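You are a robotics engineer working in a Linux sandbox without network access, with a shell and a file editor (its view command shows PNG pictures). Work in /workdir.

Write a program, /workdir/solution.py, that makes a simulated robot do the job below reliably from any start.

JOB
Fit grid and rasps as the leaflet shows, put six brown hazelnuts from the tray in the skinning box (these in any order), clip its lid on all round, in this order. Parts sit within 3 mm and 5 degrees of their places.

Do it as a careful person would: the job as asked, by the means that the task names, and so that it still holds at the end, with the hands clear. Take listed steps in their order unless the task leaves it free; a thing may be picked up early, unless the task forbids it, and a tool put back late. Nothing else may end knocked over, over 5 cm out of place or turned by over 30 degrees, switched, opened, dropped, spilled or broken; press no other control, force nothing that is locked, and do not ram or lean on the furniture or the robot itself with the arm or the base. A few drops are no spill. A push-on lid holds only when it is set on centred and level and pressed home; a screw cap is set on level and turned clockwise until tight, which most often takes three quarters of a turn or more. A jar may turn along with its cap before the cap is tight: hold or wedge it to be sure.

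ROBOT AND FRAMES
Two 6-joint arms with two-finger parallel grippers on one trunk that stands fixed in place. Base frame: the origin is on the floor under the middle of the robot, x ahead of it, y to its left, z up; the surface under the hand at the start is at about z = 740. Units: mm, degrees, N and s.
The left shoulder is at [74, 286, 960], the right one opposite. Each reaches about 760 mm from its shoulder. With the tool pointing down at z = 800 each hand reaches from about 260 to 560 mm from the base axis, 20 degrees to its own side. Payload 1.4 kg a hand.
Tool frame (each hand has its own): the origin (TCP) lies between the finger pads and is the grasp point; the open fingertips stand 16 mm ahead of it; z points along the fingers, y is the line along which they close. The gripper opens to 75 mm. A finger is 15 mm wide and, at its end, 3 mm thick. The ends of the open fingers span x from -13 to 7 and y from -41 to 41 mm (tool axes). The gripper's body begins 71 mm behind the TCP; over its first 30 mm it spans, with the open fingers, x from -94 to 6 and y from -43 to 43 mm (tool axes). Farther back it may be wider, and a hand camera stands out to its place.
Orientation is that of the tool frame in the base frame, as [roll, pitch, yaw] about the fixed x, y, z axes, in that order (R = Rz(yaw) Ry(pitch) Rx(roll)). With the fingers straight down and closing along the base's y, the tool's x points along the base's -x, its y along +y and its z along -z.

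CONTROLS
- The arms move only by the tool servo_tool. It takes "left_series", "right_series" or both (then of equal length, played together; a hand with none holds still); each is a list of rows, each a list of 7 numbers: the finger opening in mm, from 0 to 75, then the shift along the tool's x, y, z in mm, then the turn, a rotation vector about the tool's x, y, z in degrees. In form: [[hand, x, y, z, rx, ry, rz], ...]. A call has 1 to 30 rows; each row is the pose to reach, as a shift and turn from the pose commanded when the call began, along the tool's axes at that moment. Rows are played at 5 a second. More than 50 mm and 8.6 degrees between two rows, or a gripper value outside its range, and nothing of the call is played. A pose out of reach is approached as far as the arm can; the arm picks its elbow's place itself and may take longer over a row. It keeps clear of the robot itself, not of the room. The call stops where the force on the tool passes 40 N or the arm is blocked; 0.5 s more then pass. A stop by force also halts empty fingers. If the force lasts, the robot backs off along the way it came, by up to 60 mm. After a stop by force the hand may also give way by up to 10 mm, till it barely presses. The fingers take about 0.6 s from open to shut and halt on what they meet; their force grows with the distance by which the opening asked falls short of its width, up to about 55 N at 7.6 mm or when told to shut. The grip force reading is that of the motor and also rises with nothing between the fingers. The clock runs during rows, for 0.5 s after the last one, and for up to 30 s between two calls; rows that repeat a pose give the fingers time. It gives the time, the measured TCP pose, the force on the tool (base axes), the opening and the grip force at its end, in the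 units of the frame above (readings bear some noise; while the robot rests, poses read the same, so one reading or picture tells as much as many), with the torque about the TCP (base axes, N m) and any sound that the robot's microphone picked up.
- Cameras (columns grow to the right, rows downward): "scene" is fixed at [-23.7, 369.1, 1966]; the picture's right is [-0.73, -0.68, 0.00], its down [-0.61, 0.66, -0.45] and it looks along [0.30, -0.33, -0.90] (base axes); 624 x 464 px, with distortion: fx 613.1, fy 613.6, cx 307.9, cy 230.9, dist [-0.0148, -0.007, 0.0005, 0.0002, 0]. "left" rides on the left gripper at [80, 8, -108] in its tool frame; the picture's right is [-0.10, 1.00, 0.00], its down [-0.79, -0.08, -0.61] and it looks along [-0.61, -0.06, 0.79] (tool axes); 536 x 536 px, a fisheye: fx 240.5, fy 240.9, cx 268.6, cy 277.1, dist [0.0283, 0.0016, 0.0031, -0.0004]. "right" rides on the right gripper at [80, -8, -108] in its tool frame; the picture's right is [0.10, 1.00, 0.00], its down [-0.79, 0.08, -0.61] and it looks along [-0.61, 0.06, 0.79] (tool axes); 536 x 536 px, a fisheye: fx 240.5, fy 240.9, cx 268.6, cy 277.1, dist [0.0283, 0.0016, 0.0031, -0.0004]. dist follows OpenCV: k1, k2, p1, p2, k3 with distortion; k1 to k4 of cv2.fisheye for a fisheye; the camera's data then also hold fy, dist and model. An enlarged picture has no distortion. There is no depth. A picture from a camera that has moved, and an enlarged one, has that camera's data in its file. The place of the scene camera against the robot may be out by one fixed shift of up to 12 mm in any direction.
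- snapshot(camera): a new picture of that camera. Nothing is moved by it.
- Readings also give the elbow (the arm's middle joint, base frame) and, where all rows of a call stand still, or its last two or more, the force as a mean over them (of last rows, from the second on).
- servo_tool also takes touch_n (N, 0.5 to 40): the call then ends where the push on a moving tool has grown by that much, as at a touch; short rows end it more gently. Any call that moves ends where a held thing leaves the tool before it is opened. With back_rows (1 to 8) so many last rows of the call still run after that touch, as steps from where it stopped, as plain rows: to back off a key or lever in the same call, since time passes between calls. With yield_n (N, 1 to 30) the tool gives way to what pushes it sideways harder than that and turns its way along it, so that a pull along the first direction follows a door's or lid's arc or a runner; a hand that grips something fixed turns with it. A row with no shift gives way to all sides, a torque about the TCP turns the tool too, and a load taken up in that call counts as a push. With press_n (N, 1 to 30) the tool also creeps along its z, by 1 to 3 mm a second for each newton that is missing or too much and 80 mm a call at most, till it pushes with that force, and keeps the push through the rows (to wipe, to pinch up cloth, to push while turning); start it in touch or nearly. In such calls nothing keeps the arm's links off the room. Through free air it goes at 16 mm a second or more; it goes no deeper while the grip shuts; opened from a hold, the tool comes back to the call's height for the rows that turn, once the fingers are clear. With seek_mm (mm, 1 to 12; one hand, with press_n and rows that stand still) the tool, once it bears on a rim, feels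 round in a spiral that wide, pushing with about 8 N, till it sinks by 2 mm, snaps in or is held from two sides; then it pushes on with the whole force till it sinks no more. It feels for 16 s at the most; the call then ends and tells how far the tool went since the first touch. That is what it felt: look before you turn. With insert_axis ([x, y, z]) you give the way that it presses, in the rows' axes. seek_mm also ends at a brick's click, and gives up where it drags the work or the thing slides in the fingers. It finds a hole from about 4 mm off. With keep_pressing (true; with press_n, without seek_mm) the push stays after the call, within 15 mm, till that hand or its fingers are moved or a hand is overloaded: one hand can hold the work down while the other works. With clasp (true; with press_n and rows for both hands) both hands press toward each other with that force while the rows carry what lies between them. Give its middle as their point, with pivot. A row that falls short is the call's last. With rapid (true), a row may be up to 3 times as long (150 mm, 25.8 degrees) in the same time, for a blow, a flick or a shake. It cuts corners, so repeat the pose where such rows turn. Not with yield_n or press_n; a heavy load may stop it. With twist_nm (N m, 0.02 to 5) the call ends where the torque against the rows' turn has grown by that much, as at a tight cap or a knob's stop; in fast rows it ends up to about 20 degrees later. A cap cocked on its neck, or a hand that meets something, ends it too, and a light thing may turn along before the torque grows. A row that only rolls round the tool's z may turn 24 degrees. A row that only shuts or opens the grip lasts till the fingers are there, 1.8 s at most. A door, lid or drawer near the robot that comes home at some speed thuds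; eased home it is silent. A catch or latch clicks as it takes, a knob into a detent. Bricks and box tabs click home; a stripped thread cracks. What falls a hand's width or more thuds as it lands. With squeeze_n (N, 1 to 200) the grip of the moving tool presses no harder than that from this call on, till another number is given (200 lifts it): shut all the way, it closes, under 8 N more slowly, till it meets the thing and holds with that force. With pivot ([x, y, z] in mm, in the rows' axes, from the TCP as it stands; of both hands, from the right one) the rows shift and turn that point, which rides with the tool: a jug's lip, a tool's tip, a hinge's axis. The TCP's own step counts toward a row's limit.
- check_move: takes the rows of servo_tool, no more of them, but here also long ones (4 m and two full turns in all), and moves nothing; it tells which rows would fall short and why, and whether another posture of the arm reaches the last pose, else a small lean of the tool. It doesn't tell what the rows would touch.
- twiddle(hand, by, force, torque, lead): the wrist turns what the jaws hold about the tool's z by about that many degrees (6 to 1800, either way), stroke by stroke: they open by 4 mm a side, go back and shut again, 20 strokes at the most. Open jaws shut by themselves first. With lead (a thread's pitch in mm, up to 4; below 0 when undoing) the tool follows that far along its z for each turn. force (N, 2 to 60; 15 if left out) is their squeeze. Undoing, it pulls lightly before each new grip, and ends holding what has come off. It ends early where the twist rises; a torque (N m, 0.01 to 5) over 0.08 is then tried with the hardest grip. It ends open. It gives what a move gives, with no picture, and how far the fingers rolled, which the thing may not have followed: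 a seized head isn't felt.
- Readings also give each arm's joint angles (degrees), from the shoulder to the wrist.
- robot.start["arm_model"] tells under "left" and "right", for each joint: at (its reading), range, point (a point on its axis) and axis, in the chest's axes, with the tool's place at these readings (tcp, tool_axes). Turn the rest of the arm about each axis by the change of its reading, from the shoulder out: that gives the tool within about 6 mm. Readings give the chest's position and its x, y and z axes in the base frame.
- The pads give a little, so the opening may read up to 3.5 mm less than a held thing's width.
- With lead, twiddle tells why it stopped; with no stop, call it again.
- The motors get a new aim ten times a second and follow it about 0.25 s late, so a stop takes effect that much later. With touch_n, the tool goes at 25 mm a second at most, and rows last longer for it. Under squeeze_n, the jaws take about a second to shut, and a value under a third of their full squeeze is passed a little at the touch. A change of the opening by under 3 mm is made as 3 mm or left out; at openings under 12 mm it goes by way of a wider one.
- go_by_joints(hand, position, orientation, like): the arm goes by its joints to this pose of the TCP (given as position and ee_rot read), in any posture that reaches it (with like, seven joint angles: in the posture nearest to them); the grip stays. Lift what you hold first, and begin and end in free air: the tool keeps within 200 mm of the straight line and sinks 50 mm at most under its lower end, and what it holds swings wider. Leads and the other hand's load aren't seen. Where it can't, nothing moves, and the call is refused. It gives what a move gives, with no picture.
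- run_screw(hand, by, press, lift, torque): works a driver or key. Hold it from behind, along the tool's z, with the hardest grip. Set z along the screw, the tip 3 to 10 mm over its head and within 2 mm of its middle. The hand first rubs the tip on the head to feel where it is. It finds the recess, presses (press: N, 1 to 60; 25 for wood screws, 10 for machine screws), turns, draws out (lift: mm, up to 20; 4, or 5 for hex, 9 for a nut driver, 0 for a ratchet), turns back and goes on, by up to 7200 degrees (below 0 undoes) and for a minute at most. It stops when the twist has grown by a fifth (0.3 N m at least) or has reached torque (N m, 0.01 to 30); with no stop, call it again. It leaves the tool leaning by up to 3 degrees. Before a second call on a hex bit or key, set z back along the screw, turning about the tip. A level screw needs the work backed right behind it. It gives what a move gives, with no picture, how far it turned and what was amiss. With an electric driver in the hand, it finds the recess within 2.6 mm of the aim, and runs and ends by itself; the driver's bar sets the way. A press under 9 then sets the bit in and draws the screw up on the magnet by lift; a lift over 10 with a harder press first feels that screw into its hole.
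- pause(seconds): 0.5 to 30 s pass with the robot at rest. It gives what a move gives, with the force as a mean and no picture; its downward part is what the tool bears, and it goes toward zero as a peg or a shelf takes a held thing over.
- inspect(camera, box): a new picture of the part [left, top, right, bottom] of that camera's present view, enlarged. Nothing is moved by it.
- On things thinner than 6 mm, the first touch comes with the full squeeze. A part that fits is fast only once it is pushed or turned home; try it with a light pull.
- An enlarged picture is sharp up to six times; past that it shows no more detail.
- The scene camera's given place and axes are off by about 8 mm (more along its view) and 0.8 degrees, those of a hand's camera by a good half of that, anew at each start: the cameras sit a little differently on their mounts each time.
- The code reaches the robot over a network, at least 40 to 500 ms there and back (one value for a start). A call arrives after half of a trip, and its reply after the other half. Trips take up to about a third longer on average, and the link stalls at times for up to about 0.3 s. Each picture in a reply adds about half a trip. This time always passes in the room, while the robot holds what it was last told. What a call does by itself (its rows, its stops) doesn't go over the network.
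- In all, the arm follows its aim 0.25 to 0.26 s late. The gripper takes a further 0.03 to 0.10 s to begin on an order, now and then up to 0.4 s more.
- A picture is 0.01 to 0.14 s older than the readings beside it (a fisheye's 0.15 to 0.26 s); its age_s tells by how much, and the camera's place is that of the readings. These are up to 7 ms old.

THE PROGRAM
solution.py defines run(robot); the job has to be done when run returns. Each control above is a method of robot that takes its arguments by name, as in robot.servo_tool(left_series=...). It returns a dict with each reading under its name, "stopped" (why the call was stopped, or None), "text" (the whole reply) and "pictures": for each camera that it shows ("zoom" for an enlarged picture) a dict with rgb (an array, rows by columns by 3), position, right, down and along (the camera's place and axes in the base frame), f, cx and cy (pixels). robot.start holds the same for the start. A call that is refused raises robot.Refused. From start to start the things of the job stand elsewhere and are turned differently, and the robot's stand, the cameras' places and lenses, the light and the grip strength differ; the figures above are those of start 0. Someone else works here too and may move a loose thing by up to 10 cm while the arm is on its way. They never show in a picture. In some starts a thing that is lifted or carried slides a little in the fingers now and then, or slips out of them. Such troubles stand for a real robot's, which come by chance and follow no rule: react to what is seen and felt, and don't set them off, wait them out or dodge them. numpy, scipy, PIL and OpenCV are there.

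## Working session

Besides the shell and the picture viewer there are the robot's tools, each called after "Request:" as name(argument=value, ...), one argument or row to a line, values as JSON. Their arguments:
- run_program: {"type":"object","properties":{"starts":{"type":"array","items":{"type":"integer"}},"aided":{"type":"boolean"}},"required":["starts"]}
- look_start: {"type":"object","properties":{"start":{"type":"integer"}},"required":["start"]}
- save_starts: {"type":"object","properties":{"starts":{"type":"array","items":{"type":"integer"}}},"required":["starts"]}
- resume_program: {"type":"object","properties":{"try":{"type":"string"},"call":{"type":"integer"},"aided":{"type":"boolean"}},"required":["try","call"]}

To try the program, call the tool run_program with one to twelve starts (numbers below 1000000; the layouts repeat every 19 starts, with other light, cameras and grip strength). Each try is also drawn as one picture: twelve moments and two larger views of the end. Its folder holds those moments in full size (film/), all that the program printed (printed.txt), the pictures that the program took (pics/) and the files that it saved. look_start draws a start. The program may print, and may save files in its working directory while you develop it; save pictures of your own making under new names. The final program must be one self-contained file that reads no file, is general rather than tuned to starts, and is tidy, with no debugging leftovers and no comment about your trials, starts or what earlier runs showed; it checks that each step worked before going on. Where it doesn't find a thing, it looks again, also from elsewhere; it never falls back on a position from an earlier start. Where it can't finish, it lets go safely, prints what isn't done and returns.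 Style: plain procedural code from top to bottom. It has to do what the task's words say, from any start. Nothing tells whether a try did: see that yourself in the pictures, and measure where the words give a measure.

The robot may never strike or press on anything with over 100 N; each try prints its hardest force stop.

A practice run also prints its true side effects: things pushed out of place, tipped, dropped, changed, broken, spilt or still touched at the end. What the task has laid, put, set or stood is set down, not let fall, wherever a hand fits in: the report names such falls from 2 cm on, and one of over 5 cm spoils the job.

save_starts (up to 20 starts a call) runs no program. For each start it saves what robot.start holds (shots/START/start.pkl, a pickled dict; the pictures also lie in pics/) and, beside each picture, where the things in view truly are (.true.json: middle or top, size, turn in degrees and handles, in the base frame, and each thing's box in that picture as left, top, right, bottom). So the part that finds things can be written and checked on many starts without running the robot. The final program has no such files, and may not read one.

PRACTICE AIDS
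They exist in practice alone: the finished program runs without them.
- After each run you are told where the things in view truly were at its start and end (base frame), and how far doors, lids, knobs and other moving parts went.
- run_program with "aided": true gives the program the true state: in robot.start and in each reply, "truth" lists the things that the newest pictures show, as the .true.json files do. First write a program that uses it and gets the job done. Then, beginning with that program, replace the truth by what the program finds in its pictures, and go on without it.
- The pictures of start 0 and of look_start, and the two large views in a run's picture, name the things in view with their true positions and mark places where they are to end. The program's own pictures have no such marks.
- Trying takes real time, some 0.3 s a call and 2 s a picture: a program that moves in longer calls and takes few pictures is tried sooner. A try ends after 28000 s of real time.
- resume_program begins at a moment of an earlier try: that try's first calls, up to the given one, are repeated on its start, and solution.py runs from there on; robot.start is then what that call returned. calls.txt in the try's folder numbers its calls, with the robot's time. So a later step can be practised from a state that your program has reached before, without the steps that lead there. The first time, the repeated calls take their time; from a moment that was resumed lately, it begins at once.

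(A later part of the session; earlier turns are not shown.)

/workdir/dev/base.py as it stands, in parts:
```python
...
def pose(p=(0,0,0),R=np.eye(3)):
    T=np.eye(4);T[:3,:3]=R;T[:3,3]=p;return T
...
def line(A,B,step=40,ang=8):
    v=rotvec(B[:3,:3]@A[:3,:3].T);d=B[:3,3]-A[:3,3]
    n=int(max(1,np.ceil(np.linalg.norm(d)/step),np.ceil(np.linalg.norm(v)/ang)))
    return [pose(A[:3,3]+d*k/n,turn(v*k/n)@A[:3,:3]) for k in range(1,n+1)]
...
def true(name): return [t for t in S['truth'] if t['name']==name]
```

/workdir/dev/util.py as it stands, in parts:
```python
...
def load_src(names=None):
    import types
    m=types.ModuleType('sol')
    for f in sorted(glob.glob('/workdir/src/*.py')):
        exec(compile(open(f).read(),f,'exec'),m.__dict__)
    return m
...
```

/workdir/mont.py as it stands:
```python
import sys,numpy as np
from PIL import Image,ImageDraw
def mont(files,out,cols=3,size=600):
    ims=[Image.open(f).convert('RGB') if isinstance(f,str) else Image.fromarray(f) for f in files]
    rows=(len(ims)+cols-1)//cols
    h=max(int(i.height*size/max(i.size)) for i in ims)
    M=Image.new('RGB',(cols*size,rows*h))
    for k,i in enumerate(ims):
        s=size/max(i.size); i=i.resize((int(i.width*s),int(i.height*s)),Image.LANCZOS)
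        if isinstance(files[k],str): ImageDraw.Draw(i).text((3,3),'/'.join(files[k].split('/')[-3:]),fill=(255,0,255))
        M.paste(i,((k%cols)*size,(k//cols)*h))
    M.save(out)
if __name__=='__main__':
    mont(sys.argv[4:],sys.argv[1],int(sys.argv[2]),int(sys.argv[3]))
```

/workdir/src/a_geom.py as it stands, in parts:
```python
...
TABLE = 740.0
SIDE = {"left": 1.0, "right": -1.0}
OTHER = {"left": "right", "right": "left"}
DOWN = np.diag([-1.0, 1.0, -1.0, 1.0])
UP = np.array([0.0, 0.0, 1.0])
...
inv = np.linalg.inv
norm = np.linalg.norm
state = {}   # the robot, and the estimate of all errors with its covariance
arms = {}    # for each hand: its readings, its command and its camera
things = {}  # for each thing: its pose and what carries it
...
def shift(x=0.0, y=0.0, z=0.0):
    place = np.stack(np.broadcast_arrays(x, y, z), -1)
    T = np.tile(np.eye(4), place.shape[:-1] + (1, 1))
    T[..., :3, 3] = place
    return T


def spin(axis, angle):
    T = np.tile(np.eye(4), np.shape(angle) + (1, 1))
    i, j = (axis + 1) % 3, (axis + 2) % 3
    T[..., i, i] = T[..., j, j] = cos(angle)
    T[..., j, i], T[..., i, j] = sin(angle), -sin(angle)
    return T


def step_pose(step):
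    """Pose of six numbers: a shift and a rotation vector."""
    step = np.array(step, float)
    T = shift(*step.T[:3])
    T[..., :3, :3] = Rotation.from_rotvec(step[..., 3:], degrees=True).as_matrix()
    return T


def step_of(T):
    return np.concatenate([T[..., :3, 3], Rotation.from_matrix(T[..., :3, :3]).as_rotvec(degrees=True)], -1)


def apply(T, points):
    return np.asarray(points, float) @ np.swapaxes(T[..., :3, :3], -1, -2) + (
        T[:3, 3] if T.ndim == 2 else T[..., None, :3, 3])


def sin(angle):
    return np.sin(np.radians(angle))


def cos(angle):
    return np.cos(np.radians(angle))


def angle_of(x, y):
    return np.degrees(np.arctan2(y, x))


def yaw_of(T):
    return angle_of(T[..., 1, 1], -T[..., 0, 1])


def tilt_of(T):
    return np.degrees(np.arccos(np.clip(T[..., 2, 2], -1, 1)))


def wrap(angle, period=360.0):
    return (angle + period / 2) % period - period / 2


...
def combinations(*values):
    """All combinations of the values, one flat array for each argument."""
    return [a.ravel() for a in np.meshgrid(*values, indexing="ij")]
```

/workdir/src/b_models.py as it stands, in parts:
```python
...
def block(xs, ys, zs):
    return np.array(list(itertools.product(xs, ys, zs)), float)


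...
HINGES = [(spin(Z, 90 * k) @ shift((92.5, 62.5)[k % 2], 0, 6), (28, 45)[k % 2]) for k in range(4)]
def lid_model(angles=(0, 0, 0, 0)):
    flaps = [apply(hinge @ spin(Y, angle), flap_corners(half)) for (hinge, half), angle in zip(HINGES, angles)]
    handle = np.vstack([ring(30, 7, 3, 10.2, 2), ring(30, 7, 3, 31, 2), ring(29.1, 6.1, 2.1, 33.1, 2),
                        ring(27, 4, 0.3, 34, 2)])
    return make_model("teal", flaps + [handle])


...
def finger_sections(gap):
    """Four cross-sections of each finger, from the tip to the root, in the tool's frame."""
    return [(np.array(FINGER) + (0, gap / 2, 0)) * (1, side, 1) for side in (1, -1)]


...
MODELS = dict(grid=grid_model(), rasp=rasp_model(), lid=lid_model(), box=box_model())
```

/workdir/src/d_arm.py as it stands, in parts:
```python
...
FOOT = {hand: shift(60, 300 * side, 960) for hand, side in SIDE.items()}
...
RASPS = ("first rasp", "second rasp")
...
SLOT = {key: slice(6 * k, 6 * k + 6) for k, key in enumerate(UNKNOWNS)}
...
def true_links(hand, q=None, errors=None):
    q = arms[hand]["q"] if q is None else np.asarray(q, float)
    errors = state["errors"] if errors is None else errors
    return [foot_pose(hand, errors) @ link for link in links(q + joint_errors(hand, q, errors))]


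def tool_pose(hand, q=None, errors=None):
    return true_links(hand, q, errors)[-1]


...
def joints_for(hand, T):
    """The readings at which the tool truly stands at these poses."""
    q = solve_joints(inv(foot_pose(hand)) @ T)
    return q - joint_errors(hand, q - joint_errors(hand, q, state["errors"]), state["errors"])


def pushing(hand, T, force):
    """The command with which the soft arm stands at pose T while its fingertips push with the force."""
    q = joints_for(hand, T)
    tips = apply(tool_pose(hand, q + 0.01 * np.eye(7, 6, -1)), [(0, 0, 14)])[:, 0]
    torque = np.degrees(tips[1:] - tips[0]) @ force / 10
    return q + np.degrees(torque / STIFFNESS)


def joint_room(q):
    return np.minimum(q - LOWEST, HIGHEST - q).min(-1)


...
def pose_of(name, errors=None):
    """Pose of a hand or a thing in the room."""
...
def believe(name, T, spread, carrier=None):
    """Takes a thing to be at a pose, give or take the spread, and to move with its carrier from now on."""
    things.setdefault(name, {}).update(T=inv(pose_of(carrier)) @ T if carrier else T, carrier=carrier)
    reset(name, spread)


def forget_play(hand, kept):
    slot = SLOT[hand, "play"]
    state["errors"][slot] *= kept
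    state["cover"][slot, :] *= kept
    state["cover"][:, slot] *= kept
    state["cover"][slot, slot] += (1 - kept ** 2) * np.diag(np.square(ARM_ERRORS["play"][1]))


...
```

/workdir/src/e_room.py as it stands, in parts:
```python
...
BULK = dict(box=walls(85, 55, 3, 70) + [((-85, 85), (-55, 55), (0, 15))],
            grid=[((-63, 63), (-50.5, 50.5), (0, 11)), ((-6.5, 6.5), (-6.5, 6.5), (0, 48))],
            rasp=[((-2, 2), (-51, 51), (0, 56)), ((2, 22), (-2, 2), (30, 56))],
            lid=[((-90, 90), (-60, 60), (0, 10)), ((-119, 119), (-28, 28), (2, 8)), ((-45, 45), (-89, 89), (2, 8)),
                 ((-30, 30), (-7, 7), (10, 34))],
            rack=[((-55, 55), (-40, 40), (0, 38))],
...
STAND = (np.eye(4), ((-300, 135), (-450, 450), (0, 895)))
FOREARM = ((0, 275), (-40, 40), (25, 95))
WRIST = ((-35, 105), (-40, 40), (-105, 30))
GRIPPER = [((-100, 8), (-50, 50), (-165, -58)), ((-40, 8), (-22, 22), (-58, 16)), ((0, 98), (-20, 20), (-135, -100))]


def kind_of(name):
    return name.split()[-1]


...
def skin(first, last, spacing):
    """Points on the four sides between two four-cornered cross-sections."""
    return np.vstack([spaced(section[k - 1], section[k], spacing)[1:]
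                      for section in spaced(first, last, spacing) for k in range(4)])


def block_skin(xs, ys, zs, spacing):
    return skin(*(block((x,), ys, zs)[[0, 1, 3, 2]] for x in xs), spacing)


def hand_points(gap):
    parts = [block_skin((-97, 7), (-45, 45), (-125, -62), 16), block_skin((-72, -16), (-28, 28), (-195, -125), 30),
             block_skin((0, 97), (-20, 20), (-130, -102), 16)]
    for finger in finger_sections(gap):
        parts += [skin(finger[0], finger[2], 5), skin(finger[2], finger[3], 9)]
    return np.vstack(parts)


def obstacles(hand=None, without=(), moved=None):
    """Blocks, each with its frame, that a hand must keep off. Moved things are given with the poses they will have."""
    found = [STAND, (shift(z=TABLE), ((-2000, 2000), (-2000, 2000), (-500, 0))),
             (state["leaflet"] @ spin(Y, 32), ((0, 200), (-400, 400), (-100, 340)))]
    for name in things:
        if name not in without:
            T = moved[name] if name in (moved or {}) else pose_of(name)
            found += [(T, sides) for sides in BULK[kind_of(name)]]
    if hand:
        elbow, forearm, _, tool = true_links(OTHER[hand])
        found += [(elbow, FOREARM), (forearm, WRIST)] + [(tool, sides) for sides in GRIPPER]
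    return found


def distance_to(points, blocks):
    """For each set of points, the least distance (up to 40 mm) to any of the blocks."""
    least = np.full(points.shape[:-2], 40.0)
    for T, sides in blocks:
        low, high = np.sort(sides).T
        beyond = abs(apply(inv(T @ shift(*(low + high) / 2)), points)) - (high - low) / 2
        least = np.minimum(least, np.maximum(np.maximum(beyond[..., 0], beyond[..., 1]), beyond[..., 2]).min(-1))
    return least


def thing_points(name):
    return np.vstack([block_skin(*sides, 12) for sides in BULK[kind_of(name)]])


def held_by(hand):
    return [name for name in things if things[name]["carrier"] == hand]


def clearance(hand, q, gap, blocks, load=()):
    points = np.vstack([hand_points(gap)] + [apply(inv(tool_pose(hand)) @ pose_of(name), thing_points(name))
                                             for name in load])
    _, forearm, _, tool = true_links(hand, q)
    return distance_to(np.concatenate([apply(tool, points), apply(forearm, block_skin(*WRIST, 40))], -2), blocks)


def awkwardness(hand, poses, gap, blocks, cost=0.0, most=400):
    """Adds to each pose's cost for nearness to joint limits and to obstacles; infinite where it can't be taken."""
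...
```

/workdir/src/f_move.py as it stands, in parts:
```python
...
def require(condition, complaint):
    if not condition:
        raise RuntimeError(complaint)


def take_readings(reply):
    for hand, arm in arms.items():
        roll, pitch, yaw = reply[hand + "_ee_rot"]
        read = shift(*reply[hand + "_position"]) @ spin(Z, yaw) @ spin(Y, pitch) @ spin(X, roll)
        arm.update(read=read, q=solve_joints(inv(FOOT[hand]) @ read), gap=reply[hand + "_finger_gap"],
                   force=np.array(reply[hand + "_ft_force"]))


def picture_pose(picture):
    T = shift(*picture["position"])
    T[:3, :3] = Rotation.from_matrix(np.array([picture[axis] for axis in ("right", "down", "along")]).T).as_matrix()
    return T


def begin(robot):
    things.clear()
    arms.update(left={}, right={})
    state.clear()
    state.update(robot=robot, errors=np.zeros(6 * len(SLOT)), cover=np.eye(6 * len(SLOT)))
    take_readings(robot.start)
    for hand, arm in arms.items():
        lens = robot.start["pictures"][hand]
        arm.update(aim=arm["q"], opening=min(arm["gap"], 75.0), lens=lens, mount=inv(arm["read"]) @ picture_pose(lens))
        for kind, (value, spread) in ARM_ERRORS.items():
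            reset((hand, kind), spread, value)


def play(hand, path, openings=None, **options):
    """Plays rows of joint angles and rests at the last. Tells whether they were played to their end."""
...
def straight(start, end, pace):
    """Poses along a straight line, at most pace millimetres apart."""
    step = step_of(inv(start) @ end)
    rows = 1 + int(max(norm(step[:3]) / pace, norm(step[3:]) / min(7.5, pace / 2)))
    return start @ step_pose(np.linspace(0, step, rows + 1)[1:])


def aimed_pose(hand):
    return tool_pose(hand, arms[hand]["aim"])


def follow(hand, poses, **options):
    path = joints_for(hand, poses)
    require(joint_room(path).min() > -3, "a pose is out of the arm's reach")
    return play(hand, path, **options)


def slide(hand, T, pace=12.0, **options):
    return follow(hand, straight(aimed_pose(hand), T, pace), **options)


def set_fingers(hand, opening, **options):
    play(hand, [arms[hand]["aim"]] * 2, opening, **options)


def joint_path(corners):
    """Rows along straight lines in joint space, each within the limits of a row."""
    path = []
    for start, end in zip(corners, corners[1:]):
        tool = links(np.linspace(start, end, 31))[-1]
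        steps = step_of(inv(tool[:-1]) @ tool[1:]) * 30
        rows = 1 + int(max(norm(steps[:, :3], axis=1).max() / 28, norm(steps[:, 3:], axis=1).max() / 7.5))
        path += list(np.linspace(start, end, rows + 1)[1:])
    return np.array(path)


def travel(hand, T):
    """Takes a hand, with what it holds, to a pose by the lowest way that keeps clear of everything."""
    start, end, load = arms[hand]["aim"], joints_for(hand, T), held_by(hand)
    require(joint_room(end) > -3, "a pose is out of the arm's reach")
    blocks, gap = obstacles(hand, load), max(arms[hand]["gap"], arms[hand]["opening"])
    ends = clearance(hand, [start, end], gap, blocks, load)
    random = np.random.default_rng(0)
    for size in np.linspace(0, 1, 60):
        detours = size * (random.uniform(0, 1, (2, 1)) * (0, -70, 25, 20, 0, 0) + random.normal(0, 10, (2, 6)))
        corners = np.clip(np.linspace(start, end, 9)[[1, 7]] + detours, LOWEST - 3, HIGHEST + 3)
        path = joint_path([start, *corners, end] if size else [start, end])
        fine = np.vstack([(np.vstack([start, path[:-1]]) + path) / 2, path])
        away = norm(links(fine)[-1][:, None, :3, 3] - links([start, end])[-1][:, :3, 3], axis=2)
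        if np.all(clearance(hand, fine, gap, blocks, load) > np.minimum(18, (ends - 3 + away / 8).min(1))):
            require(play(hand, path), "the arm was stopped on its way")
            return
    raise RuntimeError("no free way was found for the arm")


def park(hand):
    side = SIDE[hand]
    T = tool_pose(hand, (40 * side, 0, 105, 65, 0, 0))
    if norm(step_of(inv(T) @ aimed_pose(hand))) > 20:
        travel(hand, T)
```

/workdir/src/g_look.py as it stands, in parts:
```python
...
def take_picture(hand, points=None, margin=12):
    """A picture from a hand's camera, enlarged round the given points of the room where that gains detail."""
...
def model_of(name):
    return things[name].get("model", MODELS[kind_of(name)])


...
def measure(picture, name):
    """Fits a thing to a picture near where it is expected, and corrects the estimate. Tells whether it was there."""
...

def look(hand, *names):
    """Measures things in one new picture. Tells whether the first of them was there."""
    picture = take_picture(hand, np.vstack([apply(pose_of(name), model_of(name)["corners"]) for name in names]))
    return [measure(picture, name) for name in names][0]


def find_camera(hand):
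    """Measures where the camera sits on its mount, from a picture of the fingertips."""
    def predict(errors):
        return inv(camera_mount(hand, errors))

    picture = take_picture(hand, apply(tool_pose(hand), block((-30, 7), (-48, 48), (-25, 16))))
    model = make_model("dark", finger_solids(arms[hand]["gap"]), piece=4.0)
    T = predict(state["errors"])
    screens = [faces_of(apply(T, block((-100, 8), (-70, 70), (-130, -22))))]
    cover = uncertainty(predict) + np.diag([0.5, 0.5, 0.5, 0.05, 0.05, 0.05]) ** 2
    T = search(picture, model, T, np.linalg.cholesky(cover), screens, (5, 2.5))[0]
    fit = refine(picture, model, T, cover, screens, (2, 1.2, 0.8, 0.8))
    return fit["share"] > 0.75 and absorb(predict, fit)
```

```bash
cd /workdir; python3 - <<'EOF'
p='/workdir/src/f_move.py';s=open(p).read()
s=s.replace('''arm.update(aim=arm["q"], opening=min(arm["gap"], 75.0), lens=lens, mount=inv(arm["read"]) @ picture_pose(lens))''','''arm.update(aim=arm["q"], trim=0.0, opening=min(arm["gap"], 75.0), lens=lens,
                   mount=inv(arm["read"]) @ picture_pose(lens))''')
s=s.replace('''        take_readings(reply)
        forget''','''        take_readings(reply)
        state["sounds"] += [line for line in reply["text"].splitlines() if line.startswith("heard")]
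        forget''')
s=s.replace("state.update(robot=robot, ","state.update(robot=robot, sounds=[], ")
a=s.index("def aimed_pose(");b=s.index("def set_fingers(")
s=s[:a]+'''def aimed_pose(hand):
    return tool_pose(hand, arms[hand]["aim"] - arms[hand]["trim"])


def lag(hand):
    return (tool_pose(hand) - aimed_pose(hand))[:3, 3]


def follow(hand, poses, **options):
    path = joints_for(hand, poses)
    require(joint_room(path).min() > -3, "a pose is out of the arm's reach")
    require(play(hand, path + arms[hand]["trim"], **options), "the arm was stopped")


def slide(hand, T, pace=12.0, **options):
    follow(hand, straight(aimed_pose(hand), T, pace), **options)


def settle(hand, T, tolerance=0.7):
    """Slides to a pose and trims the command till the joints' friction is made up for."""
    slide(hand, T)
    for _ in range(3):
        if norm(lag(hand) * (1, 1, 0.5)) > tolerance:
            q = joints_for(hand, T)
            arms[hand]["trim"] = np.clip(arms[hand]["trim"] + 0.9 * (q - arms[hand]["q"]), -1.2, 1.2)
            play(hand, [q + arms[hand]["trim"]])


def move_off(hand, T, pace=8.0):
    """Slides from where the tool really stands to a pose, which ends any push."""
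    arms[hand]["trim"] = 0.0
    follow(hand, np.vstack([straight(aimed_pose(hand), tool_pose(hand), 15), straight(tool_pose(hand), T, pace)]))


def press_down(hand, T, force):
    arms[hand]["trim"] = 0.0
    return play(hand, np.linspace(arms[hand]["aim"], pushing(hand, T, -force * UP), 6)[1:])


'''+s[b:]
s=s.replace('''            require(play(hand, path), "the arm was stopped on its way")''','''            arms[hand]["trim"] = 0.0
            require(play(hand, path), "the arm was stopped on its way")''')
open(p,'w').write(s)

p='/workdir/src/d_arm.py';s=open(p).read()
s=s.replace('''def forget_play(''','''def loosen(name, spread, about=None):
    """Allows that a thing has moved by the spread, given along its own axes or those of another pose."""
    frame = np.eye(4) if about is None else inv(pose_of(name)) @ about
    steps = step_of(frame @ step_pose(np.diag(spread)) @ inv(frame))
    state["cover"][SLOT[name], SLOT[name]] += steps.T @ steps


def forget_play(''')
open(p,'w').write(s)

p='/workdir/src/e_room.py';s=open(p).read()
s=s.replace('''GRIPPER = [((-100, 8), (-50, 50), (-165, -58)), ((-40, 8), (-22, 22), (-58, 16)), ((0, 98), (-20, 20), (-135, -100))]
''','''GRIPPER = [((-97, 7), (-45, 45), (-125, -62)), ((-72, -16), (-28, 28), (-195, -125)), ((0, 97), (-20, 20), (-130, -102))]
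''')
a=s.index("def hand_points(");b=s.index("def distance_to(")
s=s[:a]+'''def hand_points(gap):
    parts = [block_skin(*sides, 20) for sides in GRIPPER]
    for finger in finger_sections(gap):
        parts += [skin(finger[0], finger[2], 5), skin(finger[2], finger[3], 9)]
    return np.vstack(parts)


def arm_blocks(hand, q=None):
    elbow, forearm, _, tool = true_links(hand, q)
    slices = [np.linspace(finger[0], finger[3], 4)[k:k + 2].reshape(-1, 3)
              for finger in finger_sections(arms[hand]["gap"]) for k in range(3)]
    fingers = [np.c_[part.min(0), part.max(0)] for part in slices]
    return [(elbow, FOREARM), (forearm, WRIST)] + [(tool, sides) for sides in GRIPPER + fingers]


def thing_blocks(name, T=None):
    return [(pose_of(name) if T is None else T, sides) for sides in BULK[kind_of(name)]]


def obstacles(*without):
    """Blocks, each with its frame, that a hand must keep off: the stand, the table, the leaflet and the things."""
    return ([STAND, (shift(z=TABLE), ((-2000, 2000), (-2000, 2000), (-500, 0))),
             (state["leaflet"] @ spin(Y, 32), ((0, 200), (-600, 600), (-100, 340)))]
            + [part for name in things if name not in without for part in thing_blocks(name)])


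'''+s[b:]
open(p,'w').write(s)
p='/workdir/src/f_move.py';s=open(p).read()
s=s.replace("obstacles(hand, load)","obstacles(*load) + arm_blocks(OTHER[hand])")
open(p,'w').write(s)
EOF
cat > src/i_steps.py <<'EOF'


# ------------------------------------------------------------------ ways to hold the parts

GRID_SEATS = shift(z=4) @ spin(Z, np.array([0, 180]))
RASP_SEATS = spin(Z, np.array([0, 180])) @ shift(-70, 0, 4)
LID_SEATS = shift(z=65) @ spin(Z, np.array([0, 180]))


def pinch(yaw, tilt, depth):
    """Tool poses that pinch the origin from above with the fingertips that far beyond it."""
    return spin(Z, yaw) @ spin(Y, -tilt) @ DOWN @ shift(-1, 0, depth - 16)


def grips(poses, cost, width, opening, slack):
    """A family of grips: the width held, the opening to come with, and how much wider to open when letting go."""
    return dict(poses=poses, cost=cost, width=width, opening=opening, slack=slack)


def post_grips():
    yaw, tilt = combinations(range(0, 360, 15), (0, 10, 20, 30, 40, 48))
    return [grips(shift(z=39) @ pinch(yaw, tilt, 10), (tilt / 40) ** 2, 13, 34, 12)]


def handle_grips():
    yaw, tilt = combinations((0, 180), range(-30, 46, 5))
    return [grips(shift(z=25) @ pinch(yaw, tilt, 8), (tilt / 30) ** 2, 14, 38, 20),
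            grips(shift(z=24) @ pinch(yaw + 90, tilt, 7), 2 + (tilt / 30) ** 2, 60, 75, 14)]


def rasp_grips():
    along, yaw, tilt = combinations((-25, -16, 16, 25), (-90, 90), range(-30, 46, 10))
    plate = grips(shift(0, along, 50) @ pinch(yaw, tilt, 6), (tilt / 35) ** 2 + abs(along) / 30, 4, 26, 5)
    yaw, tilt = combinations((0, 180), range(-130, 131, 10))
    fin = grips(shift(14, 0, 45) @ pinch(yaw, tilt, 6), 0.5 + abs(tilt) / 50, 4, 26, 14)
    along, yaw, tilt = combinations((-25, 25), (0, 180), range(-40, 41, 10))
    edges = grips(shift(0, along, 28) @ spin(Y, -90) @ pinch(yaw + 90, tilt, 3), 4 + (tilt / 35) ** 2, 56, 75, 18)
    for family in plate, fin:
        free = distance_to(apply(family["poses"], hand_points(12)), thing_blocks("rasp", np.eye(4)))
        family.update(poses=family["poses"][free > 2], cost=family["cost"][free > 2])
    return [plate, fin, edges]


def grip_cost(hand, family, T, blocks, cost=0.0, opening=None):
    """Cost of each grip on a thing at pose T, with the way in along the fingers and the way up."""
    poses = T @ family["poses"]
    for near in (poses @ shift(z=-50), shift(z=60) @ poses):
        cost = cost + np.where(joint_room(joints_for(hand, near)) > 0, 0, np.inf)
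    return awkwardness(hand, poses, opening or family["opening"], blocks, cost)


def seat_costs(hand, name, family, seats):
    return np.array([grip_cost(hand, family, pose_of("box") @ seat, obstacles(name), 0.0, family["width"])
                     for seat in seats])


def best_grip(name, families, later):
    """The hand, family and grip that suit a thing best where it lies, counting the cost of what comes later."""
    choices = []
    for hand, family in itertools.product(SIDE, families):
        cost = grip_cost(hand, family, pose_of(name), obstacles(name), family["cost"] + later(hand, family))
        choices.append((cost.min(), hand, family, family["poses"][cost.argmin()]))
    cost, *choice = min(choices, key=lambda choice: choice[0])
    require(np.isfinite(cost), f"no hand can get at the {name}")
    return choice


# ------------------------------------------------------------------ taking, carrying and seating

def take(name, hand, family, grip):
    """Closes in on a thing, looking twice on the way, and shuts the fingers on it."""
    arms[hand]["opening"] = family["opening"]
    travel(hand, pose_of(name) @ grip @ shift(z=-50))
    require(find_again(hand, name), f"the {name} isn't where it was")
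    settle(hand, pose_of(name) @ grip @ shift(z=-24), 1.2)
    require(find_again(hand, name), f"the {name} isn't where it was")
    settle(hand, pose_of(name) @ grip, 1.5)
    set_fingers(hand, 0, squeeze_n=200)
    require(abs(arms[hand]["gap"] + 0.7 - family["width"]) < 2.6 + family["width"] / 20, f"the {name} was missed")
    arms[hand].update(width=arms[hand]["gap"], slack=family["slack"])


def lift(name, hand, height):
    believe(name, pose_of(name), np.full(6, 0.3), hand)
    loosen(name, (1, 1, 1, 2, 2, 2), tool_pose(hand))
    move_off(hand, shift(z=height) @ tool_pose(hand))
    watch(hand, name)


def watch(hand, name, *others):
    """Measures how a thing sits in the fingers, and other things in the same picture."""
    require(arms[hand]["gap"] > arms[hand]["width"] / 2, f"the {name} has slipped out")
    picture = picture_of(hand, name, *others)
    for spread in (0.3, 3.0, 7.0):
        loosen(name, spread * np.array([1, 0.3, 1, 0.5, 2, 0.5]), tool_pose(hand) @ shift(z=8))
        if measure(picture, name):
            return all([track(picture, other) for other in others])
    raise RuntimeError(f"the {name} isn't seen in the fingers")


def carrying(hand, name, T):
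    """The tool pose that brings a held thing to pose T."""
    return T @ inv(pose_of(name)) @ tool_pose(hand)


def let_go(hand):
    arms[hand]["trim"] = 0.0
    slide(hand, tool_pose(hand))
    set_fingers(hand, min(75.0, arms[hand]["gap"] + arms[hand]["slack"]))
    for name in held_by(hand):
        believe(name, pose_of(name), (1, 1, 1, 1, 1, 1), "box")
    move_off(hand, tool_pose(hand) @ shift(z=-50))


def present_grip(hand, name):
    return grips((inv(pose_of(name)) @ tool_pose(hand))[None], 0.0, arms[hand]["gap"], arms[hand]["gap"], 0)


def lower_into_box(hand, name, seat, heights):
    """Lowers a held part onto its seat, lining it up anew at each height; where it catches, it tries beside."""
    def goal(height):
        return carrying(hand, name, pose_of("box") @ shift(*nudges[0], height) @ seat)

    nudges = [(0, 0), (0, 0), (1.2, 0), (-1.2, 0), (0, 1.2), (0, -1.2), (2.4, 0), (-2.4, 0)]
    park(OTHER[hand])
    travel(hand, goal(heights[0] + 18))
    require(watch(hand, name, "box"), "the box isn't where it was")
    slide(hand, goal(heights[0]))
    for above, below in zip(heights, [*heights[1:], -1]):
        while True:
            watch(hand, name, "box")
            settle(hand, goal(above))
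            slide(hand, goal(below), 4)
            if lag(hand)[2] < (3.5 if below > 0 else 4.5):
                break
            nudges.pop(0)
            require(nudges, f"the {name} doesn't go in")
            move_off(hand, goal(above + 3))


def is_seated(name, seats):
    steps = step_of(inv(pose_of("box") @ seats @ shift(z=25)) @ pose_of(name) @ shift(z=25))
    return np.any((norm(steps[:, :3], axis=1) < 3) & (norm(steps[:, 3:], axis=1) < 4.5))


def fit_grid():
    hand, *grip = best_grip("grid", post_grips(), lambda h, family: seat_costs(h, "grid", family, GRID_SEATS).min(0))
    park(OTHER[hand])
    take("grid", hand, *grip)
    lift("grid", hand, 20)
    seat = GRID_SEATS[seat_costs(hand, "grid", present_grip(hand, "grid"), GRID_SEATS).argmin()]
    lower_into_box(hand, "grid", seat, (71, 62, 48))
    let_go(hand)
    find_again(hand, "box", "grid")
    require(is_seated("grid", GRID_SEATS), "the grid isn't seated")


def free_slots(name):
    return np.array([seat for seat in RASP_SEATS
                     if not any(is_seated(other, seat[None]) for other in RASPS if other != name and other in things)])


def hand_over(giver, name, seats):
    """Passes a rasp to the other hand, which takes it so that it can put it on one of the seats."""
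    taker, held = OTHER[giver], present_grip(giver, name)["poses"][0]
    spots = shift(*combinations((360, 420), (-60, 0, 60), (TABLE + 150, TABLE + 190)))
    places = (spots[:, None] @ step_pose(np.c_[np.zeros((150, 3)), Rotation.random(150, 0).as_rotvec(degrees=True)])
              ).reshape(-1, 4, 4)
    costs = awkwardness(giver, places @ held, 75, obstacles(name),
                        np.where(joint_room(joints_for(giver, places @ held @ shift(z=-50))) > 3, 0, np.inf))
    families = [dict(family, cost=family["cost"] + seat_costs(taker, name, family, seats).min(0))
                for family in rasp_grips()[:2]]
    choices = []
    for k, family in itertools.product(np.flatnonzero(np.isfinite(costs)), families):
        poses = places[k] @ family["poses"]
        room = np.minimum(*(joint_room(joints_for(taker, poses @ shift(z=back))) for back in (0, -50)))
        cost = (costs[k] + family["cost"] + np.where(room > 3, 20 / (abs(room) + 4), np.inf)
                + 3 * poses[:, :3, 2] @ (places[k] @ held)[:3, 2])
        choices += [(cost[j], k, family, family["poses"][j]) for j in np.argsort(cost)[:3] if np.isfinite(cost[j])]
    for _, k, family, grip in sorted(choices, key=lambda choice: choice[0])[:400]:
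        blocks = obstacles(name) + arm_blocks(giver, joints_for(giver, places[k] @ held))
        way_in = joints_for(taker, places[k] @ grip @ shift(z=np.array([0, -25, -50])))
        if clearance(taker, way_in, family["opening"], blocks).min() > 8:
            park(taker)
            travel(giver, places[k] @ held)
            watch(giver, name)
            take(name, taker, family, grip)
            believe(name, pose_of(name), (2, 2, 2, 2, 2, 2), taker)
            let_go(giver)
            park(giver)
            watch(taker, name)
            return taker
    raise RuntimeError(f"the {name} can't be passed to the other hand")


def fit_rasp(name):
    seats = free_slots(name)
    hand, *grip = best_grip(name, rasp_grips(),
                            lambda h, family: np.minimum(seat_costs(h, name, family, seats).min(0), 15))
    park(OTHER[hand])
    take(name, hand, *grip)
    lift(name, hand, 45)
    if not np.isfinite(seat_costs(hand, name, present_grip(hand, name), seats)).any():
        hand = hand_over(hand, name, seats)
    seat = seats[seat_costs(hand, name, present_grip(hand, name), seats).argmin()]
    lower_into_box(hand, name, seat, (71, 62, 46))
    press_down(hand, tool_pose(hand), 8)
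    let_go(hand)
    find_again(hand, "box", name)
    require(is_seated(name, seats), f"the {name} isn't seated")


# ------------------------------------------------------------------ sliding the box within reach

def in_box():
    return ["box"] + held_by("box")


def box_places():
    """Poses to which the box can slide in a straight move, without touching a thing or leaving the table."""
    start = pose_of("box")
    x, y, yaw = combinations(range(-200, 41, 20), range(-120, 121, 20), range(-120, 121, 15))
    foot = block_skin((-88, 88), (-58, 58), (8, 9), 20)
    places = shift(x, y) @ start @ spin(Z, yaw)
    corners = apply(places, block((-65, 65), (-35, 35), (0,)))[..., :2]
    keep = (corners @ state["table"][:, :2].T + state["table"][:, 2]).max((1, 2)) < 0
    blocks = obstacles(*in_box())[2:]
    least = distance_to(apply(start, foot), blocks)
    for part in np.linspace(1, 0.125, 8):
        way = shift(part * x[keep], part * y[keep]) @ start @ spin(Z, part * yaw[keep])
        keep[keep] = distance_to(apply(way, foot), blocks) > min(10, least - 1)
    return places[keep], np.c_[x, y, yaw][keep]


def slide_box(handle, families, rate):
    """Slides the box, held by the grid's post or the lid's handle, to the place that rates best."""
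    places, moves = box_places()
    costs = rate(places) + norm(moves / (150, 150, 90), axis=1) + moves.any(1)
    start, blocks = pose_of("box"), obstacles(*in_box())
    for k in np.argsort(costs)[:25]:
        if not moves[k].any():
            return

        def later(hand, family):
            return grip_cost(hand, family, places[k] @ inv(start) @ pose_of(handle),
                             blocks + thing_blocks("box", places[k]))

        try:
            hand, *grip = best_grip(handle, families, later)
        except RuntimeError:
            continue
        park(OTHER[hand])
        take(handle, hand, *grip)
        x, y, yaw = np.linspace(0, moves[k], 2 + int(norm(moves[k] / (8, 8, 4))))[1:].T
        arms[hand]["trim"] = 0.0
        follow(hand, shift(x, y, -1) @ carrying(hand, "box", pose_of("box") @ spin(Z, yaw)))
        believe("box", upright(places[k]), (5, 5, 0.1, 0.1, 0.1, 3))
        let_go(hand)
        require(find_again(hand, handle, "box"), "the box isn't where it was slid")
        return
    raise RuntimeError("the box can't be slid within reach")


def upright(T, height=TABLE):
    return shift(*T[:2, 3], height) @ spin(Z, yaw_of(T))


def bring_box_near():
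    def rate(places):
        far = sum(np.maximum(norm((places - FOOT[hand])[:, :2, 3], axis=1) - 470, 0) ** 2 for hand in SIDE)
        return far / 40 ** 2 + (wrap(yaw_of(places) - 90, 180) / 35) ** 2

    slide_box("grid", post_grips(), rate)


# ------------------------------------------------------------------ the lid and its clips

def fit_lid():
    hand, *grip = best_grip("lid", handle_grips(), lambda h, family: seat_costs(h, "lid", family, LID_SEATS).min(0))
    park(OTHER[hand])
    take("lid", hand, *grip)
    lift("lid", hand, 20)
    seat = LID_SEATS[seat_costs(hand, "lid", present_grip(hand, "lid"), LID_SEATS).argmin()]
    lower_into_box(hand, "lid", seat, (10,))
    T = tool_pose(hand)
    state["sounds"].clear()
    for force in (12, 18, 24, 30):
        if press_down(hand, T, force) is False or state["sounds"]:
            break
    press_down(hand, T, 0)
    let_go(hand)
    find_again(hand, "lid")
    require(is_seated("lid", LID_SEATS), "the lid isn't seated")


def folding(angle, side, tilt):
    """Tool pose on a hinge, and opening, with one fingertip on the lid and the other on the clip at that angle."""
    rest = np.array([-38.0, 0.0, 4.0])
    span = np.stack([16 * cos(angle) + 1.2 * sin(angle), 0 * angle, 1.2 * cos(angle) - 16 * sin(angle)], -1) - rest
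    opening = norm(span, axis=-1)
    return (shift(*rest) @ spin(Y, -angle_of(span[..., 0], span[..., 2])) @ shift(opening / 2)
            @ pinch(90 * side, tilt, 0) @ shift(-4 * np.sign(tilt))), opening


FOLDS = combinations((1, -1), (-15, 0, 15, 30, 40))


def fold_room(hand, hinges):
    """How far from its joints' limits an arm stays in each of the ways to fold clips on these hinges."""
    return np.min([joint_room(joints_for(hand, shift(z=up) @ hinges[..., None, :, :] @ folding(angle, *FOLDS)[0]))
                   for angle, up in ((-10, 40), (90, 40), (90, -25))], 0)


def fold_clip(k, hand, side, tilt):
    park(OTHER[hand])
    angles = np.array([-10, -10, -10, 5, 20, 35, 50, 60, 70, 80, 88, 95, 95, 95])
    forces = np.r_[4, 8, np.linspace(11, 15, len(angles) - 2)]
    poses, openings = folding(angles, side, tilt)
    arms[hand]["opening"] = openings[0]
    travel(hand, shift(z=35) @ pose_of("lid") @ HINGES[k][0] @ poses[0])
    require(find_again(hand, "lid"), "the lid isn't where it was")
    poses = pose_of("lid") @ HINGES[k][0] @ poses
    slide(hand, poses[0], 8)
    path = [pushing(hand, T, -force * UP) for T, force in zip(poses, forces)]
    play(hand, path, openings, squeeze_n=200)
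    arms[hand]["opening"] += 10
    move_off(hand, shift(z=40) @ poses[-1])
    things["lid"]["clips"][k] = 90
    things["lid"]["model"] = lid_model(things["lid"]["clips"])
    find_again(hand, "lid")


def clip_lid():
    def rate(places):
        lids = places @ inv(pose_of("box")) @ pose_of("lid")
        rooms = [np.max([fold_room(hand, lids @ HINGES[k][0]).max(1) for hand in SIDE], 0) for k in flat]
        return sum(np.where(room > 4, 40 / (abs(room) + 2), 20) for room in rooms)

    things["lid"].setdefault("clips", [0, 0, 0, 0])
    for _ in range(12):
        flat = [k for k in range(4) if things["lid"]["clips"][k] < 85]
        if not flat:
            return
        choices = []
        for k, hand in itertools.product(flat, SIDE):
            hinge = pose_of("lid") @ HINGES[k][0]
            cost = np.where(fold_room(hand, hinge) > 1, (FOLDS[1] / 30) ** 2, np.inf)
            cost = awkwardness(hand, hinge @ folding(90, *FOLDS)[0], 50, obstacles(*in_box()), cost)
            choices.append((cost.min(), k, hand, FOLDS[0][cost.argmin()], FOLDS[1][cost.argmin()]))
        if np.isfinite(min(choices)[0]):
            fold_clip(*min(choices)[1:])
        else:
            slide_box("lid", handle_grips(), rate)
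    raise RuntimeError("a clip doesn't close")
EOF
python3 - <<'EOF'
p='/workdir/src/g_look.py';s=open(p).read()
a=s.index("def look(");b=s.index("def find_camera(")
s=s[:a]+'''def picture_of(hand, *names):
    return take_picture(hand, np.vstack([apply(pose_of(name), model_of(name)["corners"]) for name in names]))


def track(picture, name):
    """Measures a thing that may have been nudged along the table, alone or with the box."""
    mover = "box" if things[name]["carrier"] == "box" else name
    for spread in (0.4, 4.0):
        before = state["cover"].copy()
        loosen(mover, spread * np.array([1, 1, 0, 0, 0, 0.6]), shift(*pose_of(mover)[:3, 3]))
        if measure(picture, name):
            return True
        state["cover"] = before
    return False


def find_again(hand, *names):
    """Measures things in one new picture. Tells whether the first of them was there."""
    picture = picture_of(hand, *names)
    return [track(picture, name) for name in names][0]


'''+s[b:]
open(p,'w').write(s)
EOF
cat > dev/fake.py <<'EOF'
"""Kinematic dry run of the planner on the saved layouts: no physics, perfect vision."""
from util import *
import json,time,traceback
s=load_src();np.set_printoptions(precision=1,suppress=True,linewidth=190)
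from scipy.spatial.transform import Rotation as Rot
TN={"skinning box":"box","grid":"grid","skinning box lid":"lid","rasp plate":"rasp","plate rack":"rack","tray":"tray"}
def layout(n):
    out=[]
    for f in glob.glob(f'../shots/{n}/pics/*.true.json'):
        J=json.load(open(f));J=J if isinstance(J,list) else J.get('things')
        for t in J:
            if t['name'] in TN and not any(o['centre']==t['centre'] for o in out): out.append(t)
    return out
class Fake:
    Refused=ValueError
    def __init__(r,n): r.start=pickle.load(open(f'../shots/{n}/start.pkl','rb'));r.now=dict(r.start);r.rows=0;r.calls=0;r.width=0
    def servo_tool(r,**k):
        for h in s.SIDE:
            if h+'_series' in k:
                rows=np.array(k[h+'_series']);P=s.step_pose(np.vstack([np.zeros(6),rows[:,1:]]));d=s.step_of(s.inv(P[:-1])@P[1:])
                assert len(rows)<=30 and s.norm(d[:,:3],axis=1).max()<50 and s.norm(d[:,3:],axis=1).max()<8.6 and 0<=rows[:,0].min() and rows[:,0].max()<=75,d
                T=s.arms[h]['read']@P[-1];r.rows+=len(rows);r.calls+=1
                r.now.update({h+'_position':T[:3,3],h+'_ee_rot':Rot.from_matrix(T[:3,:3]).as_euler('xyz',degrees=True),h+'_finger_gap':rows[-1,0] or (r.now[h+'_finger_gap'] if s.arms[h]['opening']==0 else r.width)})
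        return dict(r.now,stopped=None,text='heard: snap')
s.take_picture=lambda h,*a,**k:dict(hand=h);s.measure=lambda *a,**k:True
_take=s.take
def take(name,hand,family,grip):
    s.state['robot'].width=family['width']-.5;G=s.pose_of(name)@grip
    print(f"{name[:6]}:{hand[0]}w{family['width']}s{family['slack']}t{s.tilt_of(G@s.DOWN):.0f}",end=' ');_take(name,hand,family,grip)
s.take=take
def setup(n):
    s.begin(Fake(n));k=0
    for t in layout(n):
        name=TN[t['name']];T=s.shift(*t['centre'][:2],t['foot_top_z'][0])@s.spin(2,t['yaw'])
        if name=='rasp':
            name=s.RASPS[k];k+=1;T=T@s.spin(2,180)@s.shift(-10)
            if t['centre'][2]<760: T=s.shift(*t['centre'])@s.spin(2,t['yaw']+180)@s.spin(1,-90 if n==18 else 56)@s.shift(-10,0,-28);T[2,3]+=740-s.apply(T,s.MODELS['rasp']['corners'])[:,2].min()
        s.believe(name,T,np.ones(6))
    P=np.vstack([s.apply(s.pose_of(k),s.thing_points(k)) for k in s.things])
    s.state.update(leaflet=s.shift(P[:,0].max()+10,0,740),table=s.ConvexHull(P[:,:2]).equations)
if __name__=='__main__':
  for n in map(int,sys.argv[1:]):
    setup(n);t0=time.time();print(n,end=' ')
    for f,a in ((s.fit_grid,()),(s.bring_box_near,()),(s.fit_rasp,s.RASPS[:1]),(s.fit_rasp,s.RASPS[1:]),(s.fit_lid,()),(s.clip_lid,())):
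        try: f(*a)
        except RuntimeError as e:
            print('**',f.__name__,e,[x.name for x in traceback.extract_tb(e.__traceback__)][2:-1],end=' ')
            for h in s.SIDE:
                for k in s.held_by(h): del s.things[k]
        if f in (s.bring_box_near,s.clip_lid): print('box',s.pose_of('box')[:2,3].round(),round(s.yaw_of(s.pose_of('box'))),end=' ')
    print('| calls',s.state['robot'].calls,'rows',s.state['robot'].rows,'cpu %.0f'%(time.time()-t0),flush=True)
EOF
cd dev; export OMP_NUM_THREADS=1 OPENBLAS_NUM_THREADS=1; (python3 fake.py 0 1 2 3 4 5 6 7 8 9 > f1.txt 2>&1 &  python3 fake.py 10 11 12 13 14 15 16 17 18 > f2.txt 2>&1; wait); cat f1.txt f2.txt
```

```text
0 grid:lw13s12t10 box [437.  41.] -90 first :rw4s14t10 ** fit_rasp the first rasp isn't seated [] second:rw4s14t10 ** fit_rasp the second rasp isn't seated [] lid:lw14s20t10 lid:lw14s20t5 box [437.  41.] -120 | calls 102 rows 757 cpu 6
1 grid:lw13s12t10 grid:lw13s12t10 box [365.  51.] -88 first :rw4s14t0 ** fit_rasp the first rasp isn't seated [] second:rw4s14t0 ** fit_rasp the second rasp isn't seated [] lid:lw14s20t5 box [365.  51.] -88 | calls 99 rows 721 cpu 6
2 grid:lw13s12t20 grid:lw13s12t20 box [423.  14.] 92 first :rw4s14t0 ** fit_rasp the first rasp isn't seated [] second:rw4s14t0 ** fit_rasp the second rasp isn't seated [] lid:lw14s20t5 lid:rw14s20t15 box [423.  34.] 62 | calls 111 rows 833 cpu 11
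3 grid:rw13s12t30 grid:rw13s12t30 box [518. -12.] -82 first :rw4s14t40 ** fit_rasp the first rasp isn't seated [] ** fit_rasp no hand can get at the second rasp ['best_grip'] lid:lw60s14t30 lid:lw14s20t30 box [498. -12.] -37 | calls 94 rows 763 cpu 5
4 grid:rw13s12t30 grid:rw13s12t30 box [423.  -2.] -87 first :rw4s14t20 ** fit_rasp the first rasp isn't seated [] second:rw4s14t40 ** fit_rasp the second rasp isn't seated [] lid:lw14s20t10 lid:lw14s20t15 box [403.  -2.] -72 | calls 110 rows 827 cpu 12
5 grid:rw13s12t40 grid:rw13s12t40 box [429.  -1.] -94 first :rw4s5t30 ** fit_rasp the first rasp isn't seated [] second:rw4s5t30 ** fit_rasp the second rasp isn't seated [] lid:lw14s20t10 lid:rw14s20t15 box [449.  -1.] -124 | calls 105 rows 788 cpu 13
6 grid:rw13s12t10 box [438. -22.] -95 first :rw4s14t0 ** fit_rasp the first rasp isn't seated [] second:rw4s14t0 ** fit_rasp the second rasp isn't seated [] lid:lw14s20t10 lid:rw14s20t15 box [418. -22.] -125 | calls 102 rows 791 cpu 13
7 grid:rw13s12t20 grid:rw13s12t20 box [415. -16.] -91 first :rw4s14t10 ** fit_rasp the first rasp isn't seated [] second:rw4s14t0 ** fit_rasp the second rasp isn't seated [] lid:lw14s20t10 lid:lw14s20t15 box [415. -16.] -61 | calls 107 rows 785 cpu 10
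8 grid:rw13s12t10 grid:rw13s12t10 box [403. -23.] 89 first :rw4s14t0 ** fit_rasp the first rasp isn't seated [] second:rw4s14t0 ** fit_rasp the second rasp isn't seated [] lid:lw14s20t10 box [403. -23.] 89 | calls 100 rows 749 cpu 8
9 grid:rw13s12t20 grid:rw13s12t20 box [346. -65.] -94 first :rw4s14t0 ** fit_rasp the first rasp isn't seated [] second:rw4s5t10 ** fit_rasp the second rasp isn't seated [] lid:lw14s20t10 box [346. -65.] -94 | calls 94 rows 689 cpu 8
10 grid:lw13s12t20 box [537. 106.] -90 first :lw4s5t20 ** fit_rasp the first rasp isn't seated [] second:lw4s14t0 ** fit_rasp a pose is out of the arm's reach ['lower_into_box', 'travel'] lid:lw14s20t5 lid:lw14s20t20 box [477.  86.] -45 | calls 84 rows 651 cpu 5
11 grid:lw13s12t10 grid:lw13s12t10 box [371. 115.] -84 first :lw4s5t57 ** fit_rasp the first rasp isn't seated [] second:rw4s5t20 ** fit_rasp the second rasp isn't seated [] lid:lw14s20t0 box [371. 115.] -84 | calls 102 rows 817 cpu 5
12 grid:rw13s12t30 grid:rw13s12t30 box [432. -10.] 85 first :rw4s5t20 ** fit_rasp the first rasp isn't seated [] second:rw4s5t30 ** fit_rasp the second rasp isn't seated [] lid:lw14s20t10 lid:rw14s20t15 box [412. -10.] 70 | calls 104 rows 761 cpu 5
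13 grid:lw13s12t10 box [447.  30.] -89 first :rw4s14t10 ** fit_rasp the first rasp isn't seated [] second:rw4s14t10 ** fit_rasp the second rasp isn't seated [] lid:lw14s20t10 lid:lw14s20t10 box [427.  30.] -119 | calls 102 rows 762 cpu 8
14 grid:lw13s12t0 grid:lw13s12t0 box [307. 126.] -83 first :rw4s5t20 ** fit_rasp the first rasp isn't seated [] second:rw4s14t40 ** fit_rasp the second rasp isn't seated [] lid:lw14s20t5 box [307. 126.] -83 | calls 98 rows 734 cpu 12
15 grid:lw13s12t20 grid:lw13s12t20 box [350. 138.] -136 first :lw4s14t40 ** fit_rasp the first rasp isn't seated [] second:rw4s14t20 ** fit_rasp the second rasp isn't seated [] lid:lw14s20t0 box [350. 138.] -136 | calls 102 rows 828 cpu 11
16 grid:lw13s12t0 grid:lw13s12t10 box [345.  82.] -92 first :rw4s14t0 ** fit_rasp the first rasp isn't seated [] second:rw4s14t0 ** fit_rasp the second rasp isn't seated [] lid:lw14s20t5 box [345.  82.] -92 | calls 103 rows 811 cpu 11
17 grid:rw13s12t20 grid:rw13s12t20 box [425.   5.] -86 first :rw4s5t10 ** fit_rasp the first rasp isn't seated [] second:rw4s5t10 ** fit_rasp the second rasp isn't seated [] lid:lw14s20t10 lid:lw14s20t15 box [405.   5.] -71 | calls 108 rows 815 cpu 6
18 grid:rw13s12t30 grid:rw13s12t30 box [394. -36.] -90 first :rw4s5t10 ** fit_rasp the first rasp isn't seated [] second:rw4s14t30 ** fit_rasp the second rasp can't be passed to the other hand [] lid:lw14s20t10 box [394. -36.] -90 | calls 88 rows 683 cpu 9
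```

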